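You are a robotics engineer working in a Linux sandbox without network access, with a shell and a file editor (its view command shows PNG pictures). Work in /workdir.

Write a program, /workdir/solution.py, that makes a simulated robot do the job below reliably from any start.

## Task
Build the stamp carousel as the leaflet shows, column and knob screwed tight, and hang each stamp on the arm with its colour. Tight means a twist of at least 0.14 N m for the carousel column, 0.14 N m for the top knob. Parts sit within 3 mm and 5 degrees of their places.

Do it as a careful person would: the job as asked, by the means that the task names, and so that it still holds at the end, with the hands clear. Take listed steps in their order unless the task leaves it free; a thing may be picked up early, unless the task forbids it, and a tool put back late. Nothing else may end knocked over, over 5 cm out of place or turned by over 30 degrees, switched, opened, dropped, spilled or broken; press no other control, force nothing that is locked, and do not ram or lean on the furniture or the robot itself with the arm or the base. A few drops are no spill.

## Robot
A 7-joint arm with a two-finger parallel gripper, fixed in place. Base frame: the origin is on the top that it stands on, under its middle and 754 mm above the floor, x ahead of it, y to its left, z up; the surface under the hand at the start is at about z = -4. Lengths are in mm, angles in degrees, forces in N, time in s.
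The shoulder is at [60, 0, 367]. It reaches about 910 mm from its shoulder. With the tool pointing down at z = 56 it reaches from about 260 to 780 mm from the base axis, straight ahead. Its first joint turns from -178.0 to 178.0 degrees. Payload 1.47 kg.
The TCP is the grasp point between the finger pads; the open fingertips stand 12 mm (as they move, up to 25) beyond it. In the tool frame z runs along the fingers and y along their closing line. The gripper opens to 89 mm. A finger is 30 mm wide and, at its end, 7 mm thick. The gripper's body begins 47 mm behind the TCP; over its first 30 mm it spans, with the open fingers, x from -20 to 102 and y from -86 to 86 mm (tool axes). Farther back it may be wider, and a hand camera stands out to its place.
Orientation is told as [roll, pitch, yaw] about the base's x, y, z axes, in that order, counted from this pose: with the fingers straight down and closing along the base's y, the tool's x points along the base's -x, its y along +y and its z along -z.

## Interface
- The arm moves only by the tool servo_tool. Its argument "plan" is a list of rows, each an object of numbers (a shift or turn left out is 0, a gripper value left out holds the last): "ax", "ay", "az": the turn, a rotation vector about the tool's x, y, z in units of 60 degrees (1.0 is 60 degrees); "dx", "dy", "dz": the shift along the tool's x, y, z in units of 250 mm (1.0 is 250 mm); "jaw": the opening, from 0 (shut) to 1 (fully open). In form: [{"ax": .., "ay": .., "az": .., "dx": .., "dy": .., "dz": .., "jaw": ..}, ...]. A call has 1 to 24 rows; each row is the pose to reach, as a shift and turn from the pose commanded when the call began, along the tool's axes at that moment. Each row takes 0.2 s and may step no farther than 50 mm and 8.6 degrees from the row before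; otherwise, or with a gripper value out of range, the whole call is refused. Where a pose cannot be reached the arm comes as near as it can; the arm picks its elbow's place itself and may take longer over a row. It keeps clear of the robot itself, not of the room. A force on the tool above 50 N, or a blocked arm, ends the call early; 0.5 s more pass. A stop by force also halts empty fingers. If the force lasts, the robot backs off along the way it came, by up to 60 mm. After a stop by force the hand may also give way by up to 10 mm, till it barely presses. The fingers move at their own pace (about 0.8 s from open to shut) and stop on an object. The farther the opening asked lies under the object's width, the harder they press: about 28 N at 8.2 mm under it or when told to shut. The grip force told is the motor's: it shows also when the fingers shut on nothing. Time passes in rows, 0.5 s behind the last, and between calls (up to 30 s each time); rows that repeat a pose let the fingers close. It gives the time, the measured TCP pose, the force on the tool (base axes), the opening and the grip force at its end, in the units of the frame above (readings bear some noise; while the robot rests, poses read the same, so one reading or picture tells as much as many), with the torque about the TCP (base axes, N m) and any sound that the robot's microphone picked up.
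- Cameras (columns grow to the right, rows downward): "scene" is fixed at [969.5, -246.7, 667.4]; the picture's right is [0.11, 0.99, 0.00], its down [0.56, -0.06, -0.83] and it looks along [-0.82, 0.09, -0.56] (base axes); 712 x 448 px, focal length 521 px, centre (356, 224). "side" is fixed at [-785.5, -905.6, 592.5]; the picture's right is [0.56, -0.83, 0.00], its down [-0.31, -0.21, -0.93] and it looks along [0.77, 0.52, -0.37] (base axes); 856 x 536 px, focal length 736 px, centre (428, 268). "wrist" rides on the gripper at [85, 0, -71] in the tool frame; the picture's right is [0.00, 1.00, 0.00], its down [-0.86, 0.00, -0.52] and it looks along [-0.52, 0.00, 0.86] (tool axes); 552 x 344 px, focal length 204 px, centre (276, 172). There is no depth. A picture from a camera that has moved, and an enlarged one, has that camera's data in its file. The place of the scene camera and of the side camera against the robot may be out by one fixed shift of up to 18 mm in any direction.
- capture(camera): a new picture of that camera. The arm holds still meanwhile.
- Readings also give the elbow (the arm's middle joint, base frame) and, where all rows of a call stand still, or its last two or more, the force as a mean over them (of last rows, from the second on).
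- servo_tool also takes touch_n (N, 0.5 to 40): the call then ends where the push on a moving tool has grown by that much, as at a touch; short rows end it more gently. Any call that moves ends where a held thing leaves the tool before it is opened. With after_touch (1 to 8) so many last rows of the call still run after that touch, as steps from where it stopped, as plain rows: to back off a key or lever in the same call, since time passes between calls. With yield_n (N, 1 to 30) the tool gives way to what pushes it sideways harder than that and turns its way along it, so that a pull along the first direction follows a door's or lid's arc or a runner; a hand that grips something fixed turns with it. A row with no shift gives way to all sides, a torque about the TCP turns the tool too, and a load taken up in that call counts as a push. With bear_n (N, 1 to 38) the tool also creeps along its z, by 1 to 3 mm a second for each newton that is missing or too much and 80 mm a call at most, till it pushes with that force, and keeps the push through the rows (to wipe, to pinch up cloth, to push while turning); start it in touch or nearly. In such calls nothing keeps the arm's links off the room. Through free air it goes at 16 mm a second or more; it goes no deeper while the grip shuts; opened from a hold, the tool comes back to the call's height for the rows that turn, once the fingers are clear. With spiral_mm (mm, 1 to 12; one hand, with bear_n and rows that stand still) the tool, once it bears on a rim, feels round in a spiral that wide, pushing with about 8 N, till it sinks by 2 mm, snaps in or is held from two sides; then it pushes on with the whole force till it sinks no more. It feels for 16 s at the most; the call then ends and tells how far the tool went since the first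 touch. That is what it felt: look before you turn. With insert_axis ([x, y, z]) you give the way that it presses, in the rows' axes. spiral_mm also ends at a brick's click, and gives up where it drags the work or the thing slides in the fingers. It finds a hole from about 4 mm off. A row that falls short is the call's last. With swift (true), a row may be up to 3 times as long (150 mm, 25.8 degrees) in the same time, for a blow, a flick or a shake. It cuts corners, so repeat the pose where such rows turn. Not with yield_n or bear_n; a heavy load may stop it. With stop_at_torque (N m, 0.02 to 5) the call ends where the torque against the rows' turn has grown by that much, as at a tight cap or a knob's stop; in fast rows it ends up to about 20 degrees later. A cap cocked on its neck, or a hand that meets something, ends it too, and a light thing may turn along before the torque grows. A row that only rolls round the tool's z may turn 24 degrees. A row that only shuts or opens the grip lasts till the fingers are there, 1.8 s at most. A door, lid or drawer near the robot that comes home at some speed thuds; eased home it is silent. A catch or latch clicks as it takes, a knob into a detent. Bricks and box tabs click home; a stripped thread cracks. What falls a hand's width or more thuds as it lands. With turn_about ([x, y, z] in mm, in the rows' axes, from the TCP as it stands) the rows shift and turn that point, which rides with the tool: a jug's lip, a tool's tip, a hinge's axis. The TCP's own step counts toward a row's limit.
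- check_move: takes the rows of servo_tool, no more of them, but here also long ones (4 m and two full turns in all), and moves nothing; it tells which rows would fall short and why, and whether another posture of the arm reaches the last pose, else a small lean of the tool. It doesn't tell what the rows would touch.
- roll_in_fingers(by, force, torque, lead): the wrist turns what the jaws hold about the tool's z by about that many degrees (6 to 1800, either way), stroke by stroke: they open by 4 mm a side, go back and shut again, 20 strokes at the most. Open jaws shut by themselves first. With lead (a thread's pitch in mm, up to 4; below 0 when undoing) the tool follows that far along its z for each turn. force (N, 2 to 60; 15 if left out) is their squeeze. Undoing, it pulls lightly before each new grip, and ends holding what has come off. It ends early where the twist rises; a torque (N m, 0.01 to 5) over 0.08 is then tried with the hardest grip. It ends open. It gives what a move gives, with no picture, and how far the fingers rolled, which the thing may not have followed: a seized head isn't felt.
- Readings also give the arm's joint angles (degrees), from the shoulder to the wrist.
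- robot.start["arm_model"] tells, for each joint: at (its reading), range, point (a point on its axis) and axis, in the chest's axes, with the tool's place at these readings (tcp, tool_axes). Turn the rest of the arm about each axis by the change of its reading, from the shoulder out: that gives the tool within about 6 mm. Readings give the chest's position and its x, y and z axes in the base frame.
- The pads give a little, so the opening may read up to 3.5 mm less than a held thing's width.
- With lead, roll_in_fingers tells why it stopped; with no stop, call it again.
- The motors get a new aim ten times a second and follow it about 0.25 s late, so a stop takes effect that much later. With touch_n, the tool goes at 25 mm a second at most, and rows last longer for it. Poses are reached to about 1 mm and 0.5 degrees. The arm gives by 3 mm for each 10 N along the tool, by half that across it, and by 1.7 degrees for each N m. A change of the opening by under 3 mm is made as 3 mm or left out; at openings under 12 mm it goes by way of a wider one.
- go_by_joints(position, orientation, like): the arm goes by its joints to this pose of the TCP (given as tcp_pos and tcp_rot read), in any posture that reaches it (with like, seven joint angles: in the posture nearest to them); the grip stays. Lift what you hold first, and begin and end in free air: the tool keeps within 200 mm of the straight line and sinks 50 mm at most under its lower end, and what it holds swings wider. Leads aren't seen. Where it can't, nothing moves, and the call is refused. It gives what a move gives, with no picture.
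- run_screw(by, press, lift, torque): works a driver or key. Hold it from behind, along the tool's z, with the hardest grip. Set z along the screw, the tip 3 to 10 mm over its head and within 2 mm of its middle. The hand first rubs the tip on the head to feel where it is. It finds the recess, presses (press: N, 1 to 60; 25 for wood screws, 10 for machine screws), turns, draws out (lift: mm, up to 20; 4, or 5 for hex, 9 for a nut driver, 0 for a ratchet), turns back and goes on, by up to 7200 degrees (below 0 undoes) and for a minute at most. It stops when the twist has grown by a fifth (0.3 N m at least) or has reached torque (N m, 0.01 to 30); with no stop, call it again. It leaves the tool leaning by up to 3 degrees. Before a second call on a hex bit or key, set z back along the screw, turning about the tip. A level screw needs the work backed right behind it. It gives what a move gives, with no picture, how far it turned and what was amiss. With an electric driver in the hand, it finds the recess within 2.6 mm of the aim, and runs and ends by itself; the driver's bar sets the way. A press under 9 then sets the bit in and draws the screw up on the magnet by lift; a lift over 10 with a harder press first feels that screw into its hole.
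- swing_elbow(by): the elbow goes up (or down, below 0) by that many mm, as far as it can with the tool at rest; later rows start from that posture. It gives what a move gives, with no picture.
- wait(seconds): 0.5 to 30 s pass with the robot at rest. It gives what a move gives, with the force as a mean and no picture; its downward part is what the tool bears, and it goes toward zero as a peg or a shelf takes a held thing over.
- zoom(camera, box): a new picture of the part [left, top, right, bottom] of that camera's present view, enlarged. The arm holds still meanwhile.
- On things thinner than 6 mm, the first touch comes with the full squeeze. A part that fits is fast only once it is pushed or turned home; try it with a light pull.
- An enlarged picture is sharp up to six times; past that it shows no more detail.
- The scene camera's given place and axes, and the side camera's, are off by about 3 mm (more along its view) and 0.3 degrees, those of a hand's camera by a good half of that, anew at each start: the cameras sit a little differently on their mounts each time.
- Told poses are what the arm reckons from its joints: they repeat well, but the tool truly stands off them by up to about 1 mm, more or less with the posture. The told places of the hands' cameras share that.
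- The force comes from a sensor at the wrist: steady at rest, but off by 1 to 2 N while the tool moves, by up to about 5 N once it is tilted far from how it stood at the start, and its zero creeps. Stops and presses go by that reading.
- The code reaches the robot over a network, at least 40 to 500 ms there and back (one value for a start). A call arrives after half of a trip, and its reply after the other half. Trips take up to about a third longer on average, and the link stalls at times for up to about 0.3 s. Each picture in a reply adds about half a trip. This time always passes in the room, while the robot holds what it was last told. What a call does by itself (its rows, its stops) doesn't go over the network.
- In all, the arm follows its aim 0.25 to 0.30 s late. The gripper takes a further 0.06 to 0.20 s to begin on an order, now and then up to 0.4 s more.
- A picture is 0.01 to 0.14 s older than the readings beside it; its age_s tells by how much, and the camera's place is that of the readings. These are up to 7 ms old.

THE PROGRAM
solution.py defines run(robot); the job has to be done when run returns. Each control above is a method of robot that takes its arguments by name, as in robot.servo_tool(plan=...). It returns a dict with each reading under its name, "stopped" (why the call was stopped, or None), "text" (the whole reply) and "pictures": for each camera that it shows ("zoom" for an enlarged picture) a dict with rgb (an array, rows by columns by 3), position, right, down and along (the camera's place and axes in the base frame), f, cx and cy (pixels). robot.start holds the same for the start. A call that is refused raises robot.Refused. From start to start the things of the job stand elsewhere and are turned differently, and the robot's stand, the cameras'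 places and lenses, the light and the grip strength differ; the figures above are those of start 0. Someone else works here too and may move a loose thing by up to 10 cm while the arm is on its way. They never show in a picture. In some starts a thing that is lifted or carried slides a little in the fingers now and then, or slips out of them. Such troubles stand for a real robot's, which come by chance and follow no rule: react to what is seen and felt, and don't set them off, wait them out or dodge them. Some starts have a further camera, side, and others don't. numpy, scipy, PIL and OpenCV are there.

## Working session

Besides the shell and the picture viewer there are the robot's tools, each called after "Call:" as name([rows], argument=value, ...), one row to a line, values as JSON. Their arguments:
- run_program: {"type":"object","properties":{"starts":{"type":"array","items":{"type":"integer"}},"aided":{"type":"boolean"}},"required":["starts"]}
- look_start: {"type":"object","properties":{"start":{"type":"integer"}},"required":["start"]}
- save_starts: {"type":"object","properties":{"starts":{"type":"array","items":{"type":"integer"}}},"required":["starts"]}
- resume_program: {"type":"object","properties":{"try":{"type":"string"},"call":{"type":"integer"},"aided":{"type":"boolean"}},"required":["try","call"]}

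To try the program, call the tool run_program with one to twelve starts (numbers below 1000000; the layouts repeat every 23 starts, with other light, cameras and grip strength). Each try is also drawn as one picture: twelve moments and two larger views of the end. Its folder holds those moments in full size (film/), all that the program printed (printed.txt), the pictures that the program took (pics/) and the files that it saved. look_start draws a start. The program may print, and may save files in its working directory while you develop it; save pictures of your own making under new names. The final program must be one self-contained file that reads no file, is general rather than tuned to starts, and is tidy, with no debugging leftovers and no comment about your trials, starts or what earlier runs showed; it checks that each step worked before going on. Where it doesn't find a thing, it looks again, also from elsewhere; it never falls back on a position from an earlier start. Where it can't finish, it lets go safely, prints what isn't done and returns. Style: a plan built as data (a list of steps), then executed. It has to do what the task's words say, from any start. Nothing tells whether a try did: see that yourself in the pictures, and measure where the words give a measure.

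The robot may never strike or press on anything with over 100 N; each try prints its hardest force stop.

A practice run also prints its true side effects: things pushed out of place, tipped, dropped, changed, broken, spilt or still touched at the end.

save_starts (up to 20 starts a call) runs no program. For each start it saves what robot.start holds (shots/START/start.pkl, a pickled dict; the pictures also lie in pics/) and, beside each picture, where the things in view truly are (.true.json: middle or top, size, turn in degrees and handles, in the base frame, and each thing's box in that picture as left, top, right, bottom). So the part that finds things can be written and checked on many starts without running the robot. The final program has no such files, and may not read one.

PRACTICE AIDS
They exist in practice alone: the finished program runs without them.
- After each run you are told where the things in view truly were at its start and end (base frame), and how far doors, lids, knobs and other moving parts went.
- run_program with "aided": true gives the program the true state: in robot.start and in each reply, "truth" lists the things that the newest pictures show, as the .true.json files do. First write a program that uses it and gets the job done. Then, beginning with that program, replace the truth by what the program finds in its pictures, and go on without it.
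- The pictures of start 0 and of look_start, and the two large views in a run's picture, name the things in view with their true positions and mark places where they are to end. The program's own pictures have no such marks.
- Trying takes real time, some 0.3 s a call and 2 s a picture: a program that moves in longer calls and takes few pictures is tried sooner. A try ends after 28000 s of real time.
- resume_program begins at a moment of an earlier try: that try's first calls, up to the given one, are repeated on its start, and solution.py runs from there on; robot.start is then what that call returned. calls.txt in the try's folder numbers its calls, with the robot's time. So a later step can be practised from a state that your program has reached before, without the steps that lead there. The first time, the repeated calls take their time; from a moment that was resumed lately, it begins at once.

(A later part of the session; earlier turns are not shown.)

```bash
cd /workdir; cat src/10_head.py src/20_parts.py src/40_view.py src/50_scene.py
```

```text
"""Build the stamp carousel as its leaflet shows and hang each stamp on the arm with its colour.

Everything is found with the hand camera by fitting the outlines of the known parts to its
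pictures. Lengths are in mm and angles in degrees; a pose is a 4 x 4 matrix in the base frame.
"""
import itertools
from dataclasses import dataclass, replace
from functools import cached_property, partial

import cv2
import numpy as np
from numpy.linalg import inv, norm
from scipy.linalg import eigvalsh
from scipy.spatial import ConvexHull
from scipy.spatial.transform import Rotation


class Trouble(Exception):
    """A step did not work as it should."""


class NotFound(Trouble):
    """A part did not show from any lookout."""


# ---------------------------------------------------------------- geometry

UP = np.array([0.0, 0.0, 1.0])


def pose_at(position=(0, 0, 0), turn=(0, 0, 0)):
    """Pose from a position and a rotation vector; both may be stacked."""
    position, turn = np.broadcast_arrays(np.array(position, float), np.array(turn, float))
    pose = np.zeros(position.shape[:-1] + (4, 4))
    axes = Rotation.from_rotvec(np.radians(turn).reshape(-1, 3)).as_matrix()
    pose[..., :3, :3] = axes.reshape(position.shape + (3,))
    pose[..., :3, 3] = position
    pose[..., 3, 3] = 1
    return pose


def spin(angle):
    return pose_at(turn=np.multiply.outer(angle, UP))


def shifted(pose, by):
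    return pose_at(by) @ pose


def raised(pose, by):
    return shifted(pose, by * UP)


def carry(pose, points):
    """Points given in a pose's own frame, in the frame that the pose is given in."""
    points = np.asarray(points, float)
    if points.ndim == 1:
        return pose[..., :3, :3] @ points + pose[..., :3, 3]
    return points @ np.swapaxes(pose[..., :3, :3], -1, -2) + pose[..., None, :3, 3]


def turn_of(pose):
    return Rotation.from_matrix(pose[..., :3, :3]).as_rotvec(degrees=True)


def unwound_turns(poses):
    """Rotation vectors of a run of poses that go on past half a turn instead of jumping back."""
    turns = [np.zeros(3)]
    for turn in turn_of(poses):
        turns.append(min(turn, turn - 360 * unit(turn), key=lambda option: norm(option - turns[-1])))
    return np.array(turns[1:])


def apart(a, b):
    """Distance and angle between two poses."""
    return norm(a[:3, 3] - b[:3, 3]), norm(turn_of(inv(a) @ b))


def between(a, b, share):
    step = inv(a) @ b
    return a @ pose_at(np.multiply.outer(share, step[:3, 3]), np.multiply.outer(share, turn_of(step)))


def tilt_of(pose):
    return np.degrees(np.arccos(np.clip(pose[..., 2, 2], -1, 1)))


def bearing(vector):
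    return np.degrees(np.arctan2(vector[..., 1], vector[..., 0]))


def yaw_of(pose):
    """The turn about the vertical that is left when the pose's tilt is taken out."""
    return np.degrees(np.arctan2(pose[..., 1, 0] - pose[..., 0, 1], pose[..., 0, 0] + pose[..., 1, 1]))


def upright(pose):
    return pose_at(pose[:3, 3], yaw_of(pose) * UP)


def wrapped(angle):
    return (angle + 180) % 360 - 180


def unit(vectors):
    return vectors / np.maximum(norm(vectors, axis=-1, keepdims=True), 1e-9)


def circle(radius, height, angles):
    angles = np.radians(angles)
    return np.stack(np.broadcast_arrays(radius * np.cos(angles), radius * np.sin(angles), height), -1)


def shares(length, pitch):
    """Middles of the equal pieces, none longer than pitch, that a length divides into (0 to 1)."""
    count = max(1, int(np.ceil(length / pitch)))
    return (np.arange(count) + 0.5) / count


def grid(*axes):
    return np.array(list(itertools.product(*axes)), float)


def span(reach, pitch):
    count = int(round(reach / pitch))
    return np.arange(-count, count + 1) * pitch


def sideways(reach, pitch=1):
    return grid(span(reach, pitch), span(reach, pitch), [0])


# ---------------------------------------------------------------- the parts

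ARM_THICKNESS, FORK_WIDTH = 4.0, 26.6
FORK = [(-11.6, 6.0), (-11.2, 7.2), (-5.6, 12.2), (1.9, 13.3), (14.9, 12.0), (15.8, 9.2),
        (9.4, 5.75), (4.9, 5.75), (1.2, 7.5), (-2.9, 6.8), (-6.1, 4.0), (-7.3, 0.0)]


@dataclass(frozen=True)
class Shape:
    """A body of revolution that stands on its origin; a wheel also has four forked arms."""

    profile: tuple          # (radius, height) from the bottom up
    rings: tuple = ()       # circles on the surface that show as edges
    seat: float = 0         # distance of a wheel's fork seats from its axis
    handle: float = 0       # height of the middle of the stretch by which it is gripped
    width: float = 0        # of that stretch
    grip_height: float = 0  # where the fingertips cross its axis
    grip_shift: float = 11  # how far toward their lower corner leaning fingers take it
    tilts: tuple = ()       # at which it comes to rest when it does not stand

    @cached_property
    def radii(self):
        return np.array(self.profile, float)[:, 0]

    @cached_property
    def heights(self):
        return np.array(self.profile, float)[:, 1]

    @property
    def height(self):
        return self.heights[-1]

    @property
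    def radius(self):
        return self.seat + 18 if self.seat else self.radii.max()

    @property
    def middle(self):
        return self.height / 2 * UP

    @cached_property
    def cloud(self):
        """Points spread over the surface."""
        points = [[self.height * UP]]
        for low, high in itertools.pairwise(np.array(self.profile, float)):
            for r, z in np.linspace(low, high, 2 + int(norm(high - low) / 10)):
                points.append(circle(r, z, 360 * shares(2 * np.pi * r, min(9, 1.1 * r))))
        if self.seat:
            arm = [(x, y) for x in np.arange(18, self.seat - 10, 8) for y in (-6, 6)]
            arm += [(self.seat + x, side * y) for x, y in FORK[2:5] + [(8, 12.7)] for side in (-1, 1)]
            points += list(carry(spin(np.arange(4) * 90), np.insert(arm, 2, ARM_THICKNESS, axis=1)))
        return np.unique(np.concatenate(points).round(2), axis=0)

    @cached_property
    def boxes(self):
        """Lower and upper corners of two crossed boxes that about hold the shape."""
        long, short = self.radius, 13.5 if self.seat else 0.6 * self.radius
        return np.array([[(-x, -y, 0), (x, y, self.height)] for x, y in ((long, short), (short, long))])

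    def by_handle(self, hold):
        """Whether fingers with this pose in the shape's frame have it by its handle."""
        tips = carry(hold, 20 * UP)
        return abs(hold[2, 1]) < 0.7 and norm(tips[:2]) < 30 and (tips[2] > 30 or self.handle < 30)

    def width_in(self, hold):
        """How far apart they stand: on the handle, from end to end, or on the base."""
        return self.width if self.by_handle(hold) else self.height if abs(hold[2, 1]) > 0.7 else 2 * self.radii.max()

    def end_for_end(self, pose):
        """The pose in which its widest stretch lies the other way round."""
        return pose @ pose_at(self.heights[self.radii == self.radius].sum() * UP, (180, 0, 0))

    def stances(self, tilts):
        """Poses in which it rests at these tilts, turned every way, with its middle over the origin."""
        turns = np.arange(0, 90, 3) if self.seat else 360 * shares(max(self.height, 60), 1.25)
        poses = np.concatenate([spin(turns if self.seat or tilt % 180 else [0]) @ pose_at(turn=(0, tilt, 0))
                                for tilt in tilts]) @ pose_at(-self.middle)
        return shifted(poses, np.outer(-carry(poses, self.cloud)[..., 2].min(1), UP))

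    def hides(self, points, eye, margin=-0.25):
        """Which points lie behind this shape as the eye sees it (all in the shape's frame)."""
        rays = unit(eye - points)
        flat = rays[:, :2]
        nearest = -np.sum(points[:, :2] * flat, 1) / np.maximum(np.sum(flat ** 2, 1), 1e-9)
        rise = np.where(abs(rays[:, 2:]) < 1e-6, 1e-6, rays[:, 2:])
        ways = np.c_[(self.heights - points[:, 2:]) / rise, np.maximum(nearest, 1.5)]
        probes = points[:, None] + ways[..., None] * rays[:, None]
        radii = np.c_[np.tile(self.radii, (len(points), 1)),
                      np.interp(probes[:, -1, 2], self.heights, self.radii, left=-99, right=-99)]
        hidden = np.any((ways > 1.2) & (norm(probes[..., :2], axis=2) < radii + margin), axis=1)
        if self.seat:
            way = (ARM_THICKNESS / 2 - points[:, 2:]) / rise
            across, along = np.sort(abs(points + way * rays)[:, :2], axis=1).T
            half_width = np.where(along > self.seat - 12, 13.5, 6.5) + margin
            hidden |= (way[:, 0] > 6) & (along < self.seat + 16 + margin) & (across < half_width)
        return hidden

    def outline(self, eye, pitch):
        """Points on the edges that the eye sees, and the edges' directions there."""
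        edges = [*self._round_edges(eye, pitch), *self._arm_edges(eye, pitch)]
        points = np.concatenate([p for p, _ in edges])
        directions = np.concatenate([np.broadcast_to(d, p.shape) for p, d in edges])
        seen = ~self.hides(points, eye)
        return points[seen], unit(directions[seen])

    def _round_edges(self, eye, pitch):
        distance, toward = norm(eye[:2]) + 1e-6, bearing(eye)
        corners = np.array([(0, 0), *self.profile, (0, self.height)], float)

        def faces(k, angles):
            (r, z), (dr, dz) = corners[k], corners[k + 1] - corners[k]
            return dz * (distance * np.cos(np.radians(angles - toward)) - r) > dr * (eye[2] - z)

        for k, (r, z) in enumerate(self.profile, 1):
            angles = 360 * shares(2 * np.pi * r, pitch)
            if (r, z) not in self.rings:
                angles = angles[faces(k - 1, angles) != faces(k, angles)]
                yield circle(r, z, angles), circle(1, 0, angles + 90)
            dr, dz = corners[k + 1] - corners[k]
            cosine = (r + dr * (eye[2] - z) / dz) / distance if dz else 2
            for side in (-1, 1) if abs(cosine) < 1 else ():
                angle, part = toward + side * np.degrees(np.arccos(cosine)), shares(dz, pitch)
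                yield circle(r + dr * part, z + dz * part, angle), circle(dr, dz, angle)
        for r, z in self.rings:
            angles = 360 * shares(2 * np.pi * max(r, 10), pitch)
            yield circle(r, z, angles), circle(1, 0, angles + 90)

    def _arm_edges(self, eye, pitch):
        half = np.array([(11, 6, 0)] + [(self.seat + x, y, 0) for x, y in FORK])
        for turn in spin(np.arange(4) * 90) if self.seat else ():
            for a, b in itertools.pairwise(carry(turn, np.r_[half, half[-2::-1] * (1, -1, 1)])):
                wall_shows = np.cross(UP, b - a) @ (eye - a) > 0
                level = ARM_THICKNESS * (wall_shows != (eye[2] > 0))
                yield a + np.outer(shares(norm(b - a), pitch), b - a) + level * UP, b - a


def stamp_shape(radius):
    profile = ((radius - 1, 0), (radius - 1, 2), (radius, 2), (radius, 14), (4.5, 21), (4.5, 45),
               (9.5, 50), (11.5, 51.5), (11.5, 63.5), (9, 67))
    return Shape(profile, handle=57.5, width=23, grip_height=44.5, tilts=(90 + 1.15 * (radius - 11.5),))


def wheel_shape(seat, **grip):
    return Shape(((12, 0), (12, 22)), ((5.6, 21.5),), seat, handle=15, width=24, **grip)


FOOT = Shape(((69, 0), (69, 9), (15.5, 14), (13, 20), (4, 20), (4, 25.5), (3, 28)), ((4, 20),))
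COLUMN = Shape(((12.2, 0), (12.2, 31), (9, 36), (9, 75), (5, 75), (5, 191), (4, 192.5), (4, 198), (3, 200.5)),
               ((12.2, 31), (9, 36), (9, 75), (5, 191), (3, 200.5)),
               handle=175, width=10, grip_height=166, tilts=(92.6,))
SPACER = Shape(((8.75, 0), (8.75, 72)), ((8.75, 72), (5.6, 71.5)), handle=58, width=17.6, grip_height=50, tilts=(90,))
KNOB = Shape(((13.7, 0), (13.7, 16.4), (8.5, 21)), ((13.7, 16.4),),
             handle=9, width=28, grip_height=4.5, tilts=(22, 36, 90, 180))
LARGE_WHEEL = wheel_shape(64, grip_height=10, grip_shift=3)
SMALL_WHEEL = wheel_shape(40, grip_height=8.5, grip_shift=7)
LARGE_STAMP, SMALL_STAMP = stamp_shape(18), stamp_shape(12)

# The colours of a wheel's arms, anticlockwise from its x axis. The leaflet's view from above
# has the two lists lying over each other.
ARM_COLOURS = {"large wheel": ("red", "blue", "green", "yellow"),
               "small wheel": ("orange", "purple", "teal", "white")}
FORKS = {f"{colour} stamp": (wheel, 90 * k)
         for wheel, colours in ARM_COLOURS.items() for k, colour in enumerate(colours)}
SHAPES = {"foot": FOOT, "column": COLUMN, "large wheel": LARGE_WHEEL, "spacer": SPACER,
          "small wheel": SMALL_WHEEL, "knob": KNOB,
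          **{name: LARGE_STAMP if wheel == "large wheel" else SMALL_STAMP for name, (wheel, _) in FORKS.items()}}
ORDER = ("column", "large wheel", "yellow stamp", "green stamp", "blue stamp", "red stamp",
         "spacer", "small wheel", "knob", "white stamp", "teal stamp", "purple stamp", "orange stamp")
STACK = {"column": 20, "large wheel": 95, "spacer": 117, "small wheel": 189, "knob": 212.5}
COLUMN_TOP = STACK["column"] + COLUMN.height
THREAD_LENGTH = {"column": 4.5, "knob": 7.5}
THREAD_PITCH = 1.25
STAMP_HANGS_AT = 47.8  # the height on a stamp that rests on the top of its fork
BOARD_SIZE = (180, 60, 12)
PEG_HEIGHT = 19


@dataclass(eq=False)
class Part:
    name: str
    shape: Shape
    pose: np.ndarray = None       # where it was last seen
    quality: float = 0            # how well it showed; zero while it is missing
    seen_from: np.ndarray = None  # where the camera was then
    mounted: bool = False

    @property
    def middle(self):
        return carry(self.pose, self.shape.middle)

    @property
    def cloud(self):
        return carry(self.pose, self.shape.cloud)

    def encloses(self, point):
        local, boxes = carry(inv(self.pose), point), self.shape.boxes
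        return np.all((boxes[:, 0] < local) & (local < boxes[:, 1]), axis=1).any()


# ---------------------------------------------------------------- pictures

# Colours as logarithms of their red, green and blue against those of the desk.
COLOURS = {"red": (0.0, -0.92, -0.9), "blue": (-0.95, -0.52, 0.06), "green": (-0.92, -0.25, -0.72),
           "yellow": (0.24, 0.08, -1.01), "orange": (0.27, -0.29, -0.9), "purple": (-0.35, -0.63, 0.0),
           "teal": (-1.09, -0.24, -0.15), "white": (0.26, 0.32, 0.34)}


def darker(tones):
    return -tones.max(-1) / 3


def more_vivid(tones):
    return np.ptp(tones, axis=-1) / 2


def warmer(tones):
    return (tones[..., 0] - tones[..., 2]) / 2


def camera_pose(picture):
    axes = np.c_[picture["right"], picture["down"], picture["along"]]
    return pose_at(picture["position"], turn_of(axes))


def sample(image, pixels):
    """The image's values at the pixels; zero outside of it."""
    form = pixels.shape[:-1] + image.shape[2:]
    if not pixels.size:
        return np.zeros(form)
    return cv2.remap(image, pixels.reshape(len(pixels), -1, 2).astype(np.float32), None, cv2.INTER_LINEAR).reshape(form)


def colour_distance(seen, name):
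    """How far a colour lies from a named one, whatever its brightness."""
< truncated lines 367-660 >
...l].seat, 0, ARM_THICKNESS - STAMP_HANGS_AT))

    def move_carousel(self, position):
        """Takes over the foot's place; its height counts only while it stands bare."""
        rise = 0 if self.parts["column"].mounted else position[2] - self.level
        self.foot.pose = pose_at((*position[:2], self.level + rise))
        for part in self.parts.values():
            if part.quality and part is not self.foot:
                part.pose = self.place_of(part.name) if part.mounted else raised(part.pose, rise)

    def set_yaw(self, wheel, yaw):
        self.yaws[wheel] = yaw
        self.move_carousel(self.foot.pose[:3, 3])

    def lose(self, part):
        """Marks a part as missing, to be sought first on the desk under its last place."""
        part.pose, part.quality, part.mounted = pose_at((*part.middle[:2], self.level)), 0, False

    def note_bounds(self):
        """The room is known to be free over the ground that the parts and the robot stand on."""
        ground = np.concatenate([grid(*PLATE.T), *(part.cloud for part in self.known())])
        self.bounds = ConvexHull(ground[:, :2]).equations

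    def beyond(self, points):
        """How far out over unknown ground the points lie."""
        return np.max(points[..., :2] @ self.bounds[:, :2].T + self.bounds[:, 2], -1, initial=-999)

    def note_board(self):
        """The spacer's peg is in the middle of the board, and the column's lies along it."""
        spacer, column = self.parts["spacer"].middle, self.parts["column"].middle
        length, width, height = BOARD_SIZE
        top, pegs = grid(span(length / 2, 7.5), span(width / 2, 7.5), [0]), grid(span(60, 60), [0], span(1, 1) + 1)
        self.board_pose = pose_at((*spacer[:2], self.level + height), bearing(column - spacer) * UP)
        self.board = carry(self.board_pose, np.r_[top, pegs * (1, 1, PEG_HEIGHT / 2)])
        for part in self.known():
            self.settle(part)

    def ground(self, points):
        """The height of the desk, the board or the foot under the points."""
        if self.board_pose is None or not self.foot.quality:
            return np.full(points.shape[:-1], self.level)
        on_board = np.all(2 * abs(carry(inv(self.board_pose), points))[..., :2] < BOARD_SIZE[:2], axis=-1)
        radii = norm((points - self.foot.middle)[..., :2], axis=-1)
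        on_foot = np.interp(radii, FOOT.radii[[2, 1]], FOOT.heights[[2, 1]], right=0)
        return self.level + np.maximum(on_board * BOARD_SIZE[2], on_foot)

    def settle(self, part):
        """Slides a loose part along the line of sight, and tips a lying one, until it rests on the ground."""
        if part is self.foot or part.mounted or self.board_pose is None:
            return
        ray, across = part.middle - part.seen_from, unit(np.cross(UP, part.pose[:3, 2]))
        tips = np.outer(span(18 * (60 < tilt_of(part.pose) < 120), 1), across)
        poses = pose_at(part.middle, tips) @ pose_at(-part.middle) @ part.pose
        poses = shifted(poses[:, None], np.outer(span(24, 0.5), ray / ray[2])).reshape(-1, 4, 4)
        cloud = part.shape.cloud
        sunk = (self.ground(carry(poses, cloud * UP)) - carry(poses, cloud)[..., 2]).max(1)
        part.pose = poses[np.argmin(carry(poses, part.shape.middle)[:, 2] + 10 * np.maximum(sunk, 0))]

    def in_view(self, part, share=0.65):
        return self.camera.preview().edges(part.shape, part.pose, self.known(part), 4)[3] > share

    def sight(self, part, play=None, frame=None):
        """Looks at a part where it is thought to be."""
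        if play is None:
            play = play_for(part.pose)
        view, others = self.camera.view(part.cloud[:, None] + sideways(1) * max(8, 2 * play[4])), self.known(part)
        sighting = view.locate(part.shape, part.pose, play, others, frame)
        if part.shape.seat:
            sighting.pose = sighting.pose @ spin(self.colour_turn(view, part.name, sighting.pose, others) or 0)
        elif part.shape is KNOB and not part.mounted:
            sighting.pose = self.knob_pose(view, sighting.pose)
        return sighting

    def measure(self, part):
        """Takes over where a part is if it shows near its last place; tells whether it did."""
        sighting = self.sight(part)
        if sighting.quality < (FOUND if part.mounted and part.shape in (SPACER, KNOB) else STILL_THERE):
            return False
        if part.mounted:
            sighting.keep_height(self.place_of(part.name), slack=3)
        if part is self.foot:
            self.move_carousel(sighting.pose[:3, 3])
        else:
            part.pose = sighting.pose
        return True

    def measure_carousel(self, by, slack=0):
        """Takes over where the carousel stands from a look at one of its parts; tells whether it showed.

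        A shift of less than slack is put down to the look itself.
        """
        sighting = self.sight(by, ON_COLUMN if by.shape.seat else STANDING)
        P('GAUGE', by.name, slack, '%.2f' % sighting.quality, (sighting.pose - by.pose)[:2, 3], '%.1f' % wrapped(yaw_of(sighting.pose) - yaw_of(by.pose))) if slack else 0  #DEV
        if sighting.quality < STILL_THERE:
            return False
        marks = circle(by.shape.seat, 0 if by.shape.seat else by.shape.height, np.arange(0, 360, 90))
        seen, expected = carry(sighting.pose, marks), carry(by.pose, marks)
        if norm((seen - expected)[:, :2], axis=1).max() > slack:
            for wheel in ARM_COLOURS if by.shape.seat else ():
                if wheel == by.name or not self.parts[wheel].mounted:
                    self.yaws[wheel] = yaw_of(sighting.pose)
            self.move_carousel(seen.mean(0))
        return True

    def confirm_carousel(self):
        """A last look at the carousel before a part goes on; tells whether it is there, as far as can be seen."""
        if not self.parts["column"].mounted:
            return self.measure(self.foot)
        gauge = [self.foot, *(self.parts[wheel] for wheel in ARM_COLOURS if self.parts[wheel].mounted)][-1]
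        return not self.in_view(gauge, 0.35) or self.measure_carousel(gauge, slack=4)

    def stays(self, part, least=STILL_THERE):
        """Tells whether a loose part still shows about where it did, and takes over its place if it shows well."""
        sighting = self.sight(part)
        if sighting.quality > FOUND:
            sighting.keep_height(part.pose)
            part.pose, part.seen_from = sighting.pose, sighting.view.eye
        return sighting.quality >= least and norm((sighting.pose - part.pose)[:2, 3]) <= 8

    def review(self, point, but=None):
        """Checks the loose parts round a point and seeks those that are gone; tells whether all were there."""
        near = [part for part in self.known(but) if not part.mounted and norm((part.middle - point)[:2]) < 230]
        gone = [part for part in near if self.in_view(part) and not self.stays(part)]
        for part in gone:
            part.quality = 0
        if gone:
            self.glance()
        return not gone

    @staticmethod
    def strip_tones(view, name, pose, others):
        """The colours of those arms of a wheel that can be seen, by their numbers."""
        shape = SHAPES[name]
        strip, others = grid(np.linspace(16, shape.seat - 16, 6), (-2, 0, 2), [4.5]), [Part(name, shape, pose), *others]
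        tones = [view.tones_at(carry(pose @ spin(90 * k), strip), others) for k in range(4)]
        return {k: np.median(tone, 0) - view.desk_tone for k, tone in enumerate(tones) if len(tone) > 5}

    def shows_underside(self, view, name, pose, others):
        """From below, a wheel's arms are all dark and plain."""
        tones = np.array([*self.strip_tones(view, name, pose, others).values()])
        P('UNDERSIDE', tones.round(2).tolist())  #DEV
        return len(tones) > 2 and tones.max() < -0.3 and np.ptp(tones - tones.mean(1, keepdims=True), 0).max() < 0.2

    def colour_turn(self, view, name, pose, others):
        """The turn that puts a wheel's x axis on its first colour; None if its strips don't tell."""
        seen, colours = self.strip_tones(view, name, pose, others), ARM_COLOURS[name]
        misfits = np.array([sum(colour_distance(tone, colours[(k - first) % 4]) for k, tone in seen.items())
                            for first in range(4)])
        return 90 * misfits.argmin() if np.diff(np.sort(misfits))[0] > 1 else None

    @staticmethod
    def stamp_name(view, shape, pose, others):
        head = shape.cloud[shape.cloud[:, 2] > 51] * (0.8, 0.8, 1)
        tones = view.tones_at(carry(pose, head), others) - view.desk_tone
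        if len(tones) < len(head) / 2:
            return None
        tone = np.median(tones[more_vivid(tones) >= np.median(more_vivid(tones))], 0)
        return min((name for name in FORKS if SHAPES[name] is shape),
                   key=lambda name: colour_distance(tone, name.split()[0]))

    @staticmethod
    def knob_pose(view, pose):
        """The knob's outline is much the same from either end; its dark bore tells which one faces the camera."""
        facing = unit(carry(inv(pose), view.eye) - KNOB.middle)[2]
        face = pose @ pose_at(KNOB.heights[int(facing > 0)] * UP)
        bore, rim = (view.tones_at(carry(face, circle(radius, 0, range(0, 360, 20)))) for radius in (1.5, 8))
        if abs(facing) < 0.6 or not len(bore) or not len(rim):
            return pose
        darkness = np.quantile(rim, 0.2) - np.median(bore)
        P('BORE %.2f %.2f' % (facing, darkness)) if facing < 0 or darkness > 0.2 else 0  #DEV
        return KNOB.end_for_end(pose) if (darkness > 0.35 if facing > 0 else darkness < 0.1) else pose

    def glance(self, thorough=False):
        """Looks for the missing parts round their last places and at the patches of one wide picture."""
        wide = self.camera.view()
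        for part in self.parts.values():
            if part.pose is not None and not part.quality:
                spot = np.r_[part.middle[:2], self.level]
                if wide.shows(spot + sideways(100, 50)).mean() > 0.4:
                    self.search(trials_for([part.shape], self.board_pose is not None), spot, 170)
        for sign in SIGNS:
            parts = [part for part in self.parts.values() if part.shape in sign.shapes and not part.quality]
            trials, looks = trials_for(sign.shapes, thorough and not sign.floor), 8 if thorough else 4
            for spot in wide.spots(sign, self.level) if parts else ():
                taken = any(norm(wide.pixels(part.cloud) - wide.pixels(spot), axis=1).min() < 7 * wide.scale(spot)
                            for part in self.known())
                if not taken and norm((spot - wide.eye)[:2]) < (560 if thorough else 450):
                    look = self.search if sign.floor else self.examine
                    looks -= not look(trials, np.r_[spot[:2], self.level + sign.floor], sign.reach)
                if not looks or all(part.quality for part in parts):
                    break
            if thorough and sign.floor and not all(part.quality for part in parts):
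                self.search(trials_for(sign.shapes, True), np.r_[wide.eye[:2], self.level], 160)

    def picture_for(self, trials, spot, reach, pitch):
        """An enlarged picture that holds the trials within reach of the spot, and their shifts to free places there."""
        points = np.concatenate([carry(stances, shape.cloud[::4]).reshape(-1, 3) for shape, stances in trials])
        shifts = sideways(reach, pitch)
        for part in self.known():
            shifts = shifts[norm((spot + shifts - part.middle)[:, :2], axis=1) > 21]
        shifts[:, 2] = np.maximum(self.ground(spot + shifts) - spot[2], 0)
        return self.camera.view(spot + points[:, None] + sideways(reach, reach)), shifts

    def search(self, trials, spot, reach):
        """Examines the places over a wide reach where the trials match best; tells whether a part was there."""
        view, shifts = self.picture_for(trials, spot, reach, 2)
        view.blank(grid(*PLATE.T))
        for part in self.known():
            points = carry(part.pose, circle(FOOT.radius, 5, range(0, 360, 5))) if part is self.foot else part.cloud
            for point in points:
                view.blank(point + sideways(4, 4))
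        places = spot + shifts * (1, 1, 0)
        scores = np.max([view.scores(shape, shifted(stances, spot), shifts, None, 2).max(0)
                         for shape, stances in trials], 0)
        scores *= np.interp(self.beyond(places), (-10, 20), (1, 0.65))
        for _ in range(1 if len(trials) == 1 else 3):
            place = places[scores.argmax()]
            if self.examine(trials, place, 20):
                return True
            scores[norm(places - place, axis=1) < 30] = -1
        return False

    def examine(self, trials, spot, reach):
        """Fits the trials to a picture of the spot; tells whether a part was there."""
        (view, shifts), others = self.picture_for(trials, spot, reach, 1), self.known()
        best, best_shape = Sighting(None, FOUND), None
        for shape, stances in trials if len(shifts) else ():
            fallen = tilt_of(stances[0]) > 1
            if fallen and best.quality > SURE:
                break
            rough = view.match(shape, shifted(stances, spot), shifts, others)
            sighting = view.fit(shape, rough, ANY_WAY if shape.seat and len(self.board) else play_for(rough), others)
            if sighting.quality > best.quality and view.edges(shape, sighting.pose, others, 4)[3] > 0.7 - 0.3 * fallen:
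                best, best_shape = sighting, shape
                if shape is not FOOT:
                    best.keep_height(rough)
        return best_shape is not None and self.enter(view, best_shape, best, others)

    def enter(self, view, shape, sighting, others):
        name, turn = next(name for name in SHAPES if SHAPES[name] is shape), 0
        if name in FORKS:
            name = self.stamp_name(view, shape, sighting.pose, others)
        elif shape.seat and self.shows_underside(view, name, sighting.pose, others):
            sighting.pose = shape.end_for_end(sighting.pose)
            sighting.keep_height(raised(sighting.pose, shape.height))
        elif shape.seat:
            turn = self.colour_turn(view, name, sighting.pose, others)
        elif shape is KNOB:
            sighting.pose = self.knob_pose(view, sighting.pose)
        part = self.parts.get(name)
        if part is None or turn is None or part.mounted or part.quality > sighting.quality:
            return False
        if part is self.foot:
            self.move_carousel(sighting.pose[:3, 3])
        else:
            part.pose = sighting.pose @ spin(turn)
        part.quality, part.seen_from = sighting.quality, view.eye
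        for faint in self.known():
            if faint.quality < SURE and any(other.encloses(faint.middle) for other in self.known(faint)):
                faint.quality = 0
        return part.quality > 0
```

```bash
cd /workdir; sed -n 30,260p src/40_view.py; sed -n 1,75p src/50_scene.py
```

```text
        return np.zeros(form)
    return cv2.remap(image, pixels.reshape(len(pixels), -1, 2).astype(np.float32), None, cv2.INTER_LINEAR).reshape(form)


def colour_distance(seen, name):
    """How far a colour lies from a named one, whatever its brightness."""
    seen, named = seen - np.mean(seen), COLOURS[name] - np.mean(COLOURS[name])
    return norm(seen / max(norm(seen), 0.35) - named / max(norm(named), 0.35))


@dataclass
class Sighting:
    """Where a shape fits a picture, the share of its outline that shows, and the edges found."""

    pose: np.ndarray
    quality: float = 0
    points: np.ndarray = None
    pixels: np.ndarray = None
    normals: np.ndarray = None
    hits: int = 0
    view: object = None

    def misses(self, pose):
        """How far from the edges, in pixels, the outline runs with the shape at that pose."""
        return np.sum((self.view.pixels(carry(pose, self.points)) - self.pixels) * self.normals, -1)

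    def beats(self, other):
        return self.quality > other.quality + 0.05 and self.hits > other.hits

    def keep_height(self, expected, slack=0):
        """One picture tells distance poorly: slides the shape along the line of sight to the height expected."""
        middle = self.points.mean(0)
        ray, rise = carry(self.pose, middle) - self.view.eye, carry(expected - self.pose, middle)[2]
        self.pose = shifted(self.pose, ray / ray[2] * (rise - np.clip(rise, -slack, slack)))


class View:
    """One picture of the hand camera."""

    def __init__(self, picture, tool, mount, hand):
        self.tool, self.camera = tool, tool @ mount
        self.focal, self.centre = picture["f"], np.array([picture["cx"], picture["cy"]]) - 0.5
        self.image = picture["rgb"].astype(np.float32)
        self.free = np.zeros(self.image.shape[:2], np.float32)
        self.free[3:-3, 3:-3] = 1
        for box in hand:
            self.blank(carry(self.tool, grid(*box.T)))

    def blank(self, corners):
        """Leaves out the part of the picture that these corners span."""
        cv2.fillConvexPoly(self.free, cv2.convexHull(self.pixels(corners).round().astype(np.int32)), 0)

    @property
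    def eye(self):
        return self.camera[:3, 3]

    def pixels(self, points):
        local = carry(inv(self.camera), points)
        return self.centre + self.focal * local[..., :2] / np.maximum(local[..., 2:], 1)

    def scale(self, point):
        """Pixels to a millimetre at that point."""
        return self.focal / max(carry(inv(self.camera), point)[2], 1)

    def shows(self, points, others=()):
        """Which points are in the picture and not behind the hand, the robot's plate or the other parts."""
        seen = sample(self.free, self.pixels(points)) > 0.99
        walls = np.sort((PLATE[:, None] - points) / (self.eye - points + 1e-9), axis=0)
        seen &= np.maximum(walls[0].max(1), 0) > walls[1].min(1)
        for part in others:
            local = inv(part.pose)
            seen &= ~part.shape.hides(carry(local, points), carry(local, self.eye), margin=1)
        return seen

    def slopes(self, blur):
        """The picture's gradient, as products xx, xy and yy summed over the colours."""
        smooth = cv2.GaussianBlur(self.image, (0, 0), blur)
        x, y = cv2.Sobel(smooth, -1, 1, 0, scale=blur / 8), cv2.Sobel(smooth, -1, 0, 1, scale=blur / 8)
        return np.dstack([np.mean(product, 2) * self.free for product in (x * x, x * y, y * y)])

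    def edges(self, shape, pose, others, pitch):
        """The visible outline: points in the shape's frame, their pixels and normals, and its share of the whole.

        With None for others, nothing but the shape itself is taken to hide it.
        """
        points, directions = shape.outline(carry(inv(pose), self.eye), pitch)
        seen = np.ones(len(points), bool) if others is None else self.shows(carry(pose, points), others)
        pixels = self.pixels(carry(pose, points[seen]))
        along = unit(self.pixels(carry(pose, (points + 0.1 * directions)[seen])) - pixels)
        return points[seen], pixels, along[:, ::-1] * (1, -1), seen.mean()

    @staticmethod
    def across(slopes, normals):
        """Squared gradient along the normals, and how much it looks like an edge there (-1 to 1)."""
        x, y = normals.T
        square = np.sum(slopes * np.c_[x * x, 2 * x * y, y * y][:, None], 2)
        total = slopes[..., 0] + slopes[..., 2]
        return np.maximum(square, 0), (2 * square - total) / (total + 12)

    def scores(self, shape, poses, shifts, others, pitch=1):
        """How well the outline shows at each of the poses, moved by each of the shifts."""
        slopes = self.slopes(0.8 * max(1, pitch * self.scale(carry(poses[0], shape.middle))))
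        scores = np.zeros((len(poses), len(shifts)))
        for k, pose in enumerate(poses):
            points, _, normals, share = self.edges(shape, pose, others, 2 + 2 * pitch)
            if share > 0.3:
                pixels = self.pixels(carry(pose, points)[:, None] + shifts)
                scores[k] = self.across(sample(slopes, pixels), normals)[1].mean(0) * len(points) ** 0.3
        return scores

    def match(self, shape, poses, shifts, others):
        """The pose that scores best."""
        scores = self.scores(shape, poses, shifts, others)
        pose, shift = np.unravel_index(scores.argmax(), scores.shape)
        return shifted(poses[pose], shifts[shift]) if scores.max() > 0 else poses[len(poses) // 2]

    def fit(self, shape, pose, play, others=(), frame=None):
        """Draws the outline onto the picture's edges.

        play tells how far the shape is apt to be off, along and about the axes of the frame.
        """
        frame = pose_at(carry(pose, shape.middle)) if frame is None else frame
        scale, slopes = self.scale(carry(pose, shape.middle)), self.slopes(1)
        tolerance = np.hypot(0.5, 0.25 * scale)

        def moved(steps):
            return frame @ pose_at((steps * play)[..., :3], (steps * play)[..., 3:]) @ inv(frame) @ pose

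        step = np.zeros(6)
        for reach in (2.5, 1.8, 1.2, 0.8, 0.8):
            points, pixels, normals, share = self.edges(shape, moved(step), others, 2)
            if share < 0.2:
                return Sighting(pose)
            offsets = span(reach * scale + 1.5, 0.5)
            probes = pixels[:, None] + offsets[:, None] * normals[:, None]
            square, likeness = self.across(sample(slopes, probes), normals)
            low, mid, high = np.sqrt(square[:, :-2]), np.sqrt(square[:, 1:-1]), np.sqrt(square[:, 2:])
            merit = (mid >= low) * (mid > high) * (likeness[:, 1:-1] > 0.2) * mid ** 0.5
            pick = np.arange(len(points)), np.argmax(merit * np.exp(-(offsets[1:-1] / offsets[-1]) ** 2), 1)
            found = merit[pick] > 0
            peak = offsets[1:-1][pick[1]] + 0.25 * (high - low)[pick] / np.maximum(2 * mid - low - high, 1e-6)[pick]
            pixels += peak[:, None] * normals
            sighting = Sighting(pose, 0, points[found], pixels[found], normals[found], view=self)
            for _ in range(4):
                misses = sighting.misses(moved(step + np.r_[np.zeros((1, 6)), np.eye(6)] / 100)) / tolerance
                jacobian, weights = (misses[1:] - misses[0]) * 100, 0.25 / (1 + (0.8 * misses[0] / reach) ** 2)
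                weighted = jacobian * weights
                step -= np.linalg.solve(weighted @ jacobian.T + np.eye(6), weighted @ misses[0] + step)
        sighting.pose = moved(step)
        shown = sighting.normals[abs(sighting.misses(sighting.pose)) < 2 * tolerance]
        worst_direction = eigvalsh(shown.T @ shown + np.eye(2), normals.T @ normals + np.eye(2))[0]
        sighting.hits, sighting.quality = len(shown), min(len(shown) / len(points), worst_direction + 0.25)
        return sighting

    def locate(self, shape, pose, play, others=(), frame=None):
        """Seeks the shape within three times its play of the pose, and fits it there."""
        frame = pose_at(carry(pose, shape.middle)) if frame is None else frame
        reach = 3 * play * (play >= 2) * (1, 1, 1, 1, 1, bool(shape.seat))
        shifts = grid(span(reach[0], 1), span(reach[1], 1), span(reach[2], 3 if reach[1] else 1)) @ frame[:3, :3].T
        turns = grid(*(span(angle, min(3, 150 / shape.height)) for angle in reach[3:]))
        rough = self.match(shape, frame @ pose_at(turn=turns) @ inv(frame) @ pose, shifts, others)
        near, far = (self.fit(shape, start, play, others, frame) for start in (pose, rough))
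        return far if far.beats(near) else near

    @cached_property
    def tones(self):
        return np.log(self.image + 12)

    def tones_at(self, points, others=()):
        return sample(self.tones, self.pixels(points))[self.shows(points, others)]

    @cached_property
    def desk_tone(self):
        tones = self.tones[self.free > 0]
        return np.median(tones[tones.min(1) >= np.quantile(tones.min(1), 0.6)], 0)

    def spots(self, sign, level):
        """Places on the desk where the picture has a patch of that kind, the plainest first."""
        pitch = sign.outer / 6.4
        x, y = self.eye[:2, None] + span(560, pitch)
        places = np.dstack(np.broadcast_arrays(x[:, None], y, level + sign.height))
        plan = sample(self.tones, np.clip(self.pixels(places), 0, np.array(self.free.shape[::-1]) - 1))
        plan = cv2.GaussianBlur(plan, (0, 0), 0.5)
        inner, outer = (np.array([np.roll(plan, step[:2].round().astype(int), (0, 1))
                                  for step in circle(radius / pitch, 0, np.arange(0, 360, 30))])
                        for radius in (sign.inner, sign.outer))
        light = outer.mean(-1) > self.desk_tone.mean() - 1.1
        score = np.quantile(sign.contrast(inner - outer) * light, 1 - sign.share, axis=0)
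        peaks = (score == cv2.dilate(score, np.ones((7, 7)))) & (score > 0.06)
        spots = places[peaks][np.argsort(-score[peaks])]
        return spots[self.shows(spots)]


class Camera:
    """Takes the hand camera's pictures."""

    def __init__(self, arm):
        self.arm, self.first = arm, arm.reading["pictures"]["wrist"]
        self.told_mount = self.mount = inv(arm.pose) @ camera_pose(self.first)

    def preview(self):
        """The geometry of the picture that would be taken now."""
        return View(self.first, self.arm.pose, self.mount, finger_boxes(self.arm.gap))

    def view(self, points=None, masked=True):
        """A new picture, enlarged round the points if they are given."""
        if points is None:
            picture = self.arm.robot.capture(camera="wrist")["pictures"]["wrist"]
        else:
            size, pixels = np.array(self.first["rgb"].shape[1::-1]), self.preview().pixels(points.reshape(-1, 3))
            low, high = np.clip([pixels.min(0) - 8, pixels.max(0) + 8], 0, size)
            half = size * max(np.max((high - low) / size), 1 / 6) / 2
            middle = np.clip((low + high) / 2, half, size - half)
            box = np.r_[middle - half, middle + half].round().astype(int).tolist()
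            picture = self.arm.robot.zoom(camera="wrist", box=box)["pictures"]["zoom"]
        hand = finger_boxes(self.arm.gap) if masked else ()
        return View(picture, camera_pose(picture) @ inv(self.told_mount), self.mount, hand)

    def calibrate(self):
        """Finds how the camera sits on its mount from the fully open fingers; tells whether they showed."""
        view = self.view(carry(self.arm.pose, grid((-18, 20), (-56, 56), (-24, 16))), masked=False)
        sighting = view.locate(OpenFingers(), view.tool, np.array([3, 3, 3, 0.1, 0.1, 0.1]), frame=view.camera)
        if sighting.quality > 0.65:
            self.mount = inv(sighting.pose) @ view.camera
        return sighting.quality > 0.65


# ---------------------------------------------------------------- finding the parts

# How far a part is apt to be off along and about x, y and z.
STANDING = np.array([3, 3, 0.5, 0.25, 0.25, 3])
UPRIGHT = np.array([3, 3, 4, 0.25, 0.25, 3])
LYING = np.array([3, 3, 2, 1.2, 1.2, 4])
ANY_WAY = np.array([3, 3, 2, 4, 4, 4])
ON_COLUMN = np.array([2, 2, 0.5, 1.5, 1.5, 15])
IN_FINGERS = np.array([3, 0.4, 4, 0.5, 6, 1.5])
SLID_IN_FINGERS = np.array([5, 0.4, 8, 0.5, 17, 2])
KNOB_IN_FINGERS = np.array([3, 0.4, 4, 0.5, 1, 1.5])  # its outline is too round to tell a turn

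SURE, FOUND, CONFIRMED, STILL_THERE = 0.78, 0.66, 0.6, 0.5  # shares of an outline that have to show


@dataclass(frozen=True)
class Sign:
    """A kind of patch in a wide picture, and the shapes that may stand within reach of it."""

    contrast: object  # of an inner against an outer circle
    height: float
    inner: float
    outer: float
    share: float      # of the way round that has the contrast
    reach: float
    shapes: tuple
    floor: float = 0


SIGNS = (Sign(darker, 10, 45, 96, 0.8, 30, (FOOT,)),
         Sign(more_vivid, 35, 8, 24, 0.8, 32, (LARGE_STAMP, SMALL_STAMP)),
         Sign(darker, 14, 8, 26, 0.7, 11, (LARGE_WHEEL, SMALL_WHEEL)),
         Sign(warmer, 12, 17, 56, 0.65, 135, (COLUMN,), BOARD_SIZE[2]),
         Sign(warmer, 12, 17, 56, 0.65, 110, (SPACER,), BOARD_SIZE[2]),
         Sign(darker, 13, 10, 21, 0.9, 14, (KNOB,)))


def play_for(pose):
    return UPRIGHT if tilt_of(pose) < 5 else ANY_WAY if tilt_of(pose) < 60 else LYING


def trials_for(shapes, thorough):
    """Each shape with its poses when it stands; then, for the knob or in a thorough look, when it does not."""
    fallen = [(shape, tilt) for shape in shapes for tilt in shape.tilts if thorough or shape is KNOB]
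    return [(shape, shape.stances([tilt])) for shape, tilt in [(shape, 0) for shape in shapes] + fallen]


class Scene:
    """What is known of the parts' places, and the looking that keeps it true."""

    def __init__(self, camera):
        self.camera = camera
        self.parts = {name: Part(name, shape) for name, shape in SHAPES.items()}
        self.foot = self.parts["foot"]
        self.yaws = {}  # of the wheels on the column
        self.board_pose, self.board = None, np.zeros((0, 3))
        self.bounds = np.zeros((0, 3))  # lines round the ground that is known to be free

    @property
    def level(self):
        """The height of the desk."""
        return -4.0 if self.foot.pose is None else self.foot.pose[2, 3]

    def known(self, but=None):
        return [part for part in self.parts.values()
                if part.quality and part is not but and (self.foot.quality or not part.mounted)]

    def place_of(self, name):
        """Where a part belongs on the carousel as it stands."""
        if name in STACK:
            return raised(self.foot.pose, STACK[name]) @ spin(self.yaws.get(name, 0))
        wheel, angle = FORKS[name]
        return self.place_of(wheel) @ spin(angle) @ pose_at((SHAPES[wheel].seat, 0, ARM_THICKNESS - STAMP_HANGS_AT))

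    def move_carousel(self, position):
```

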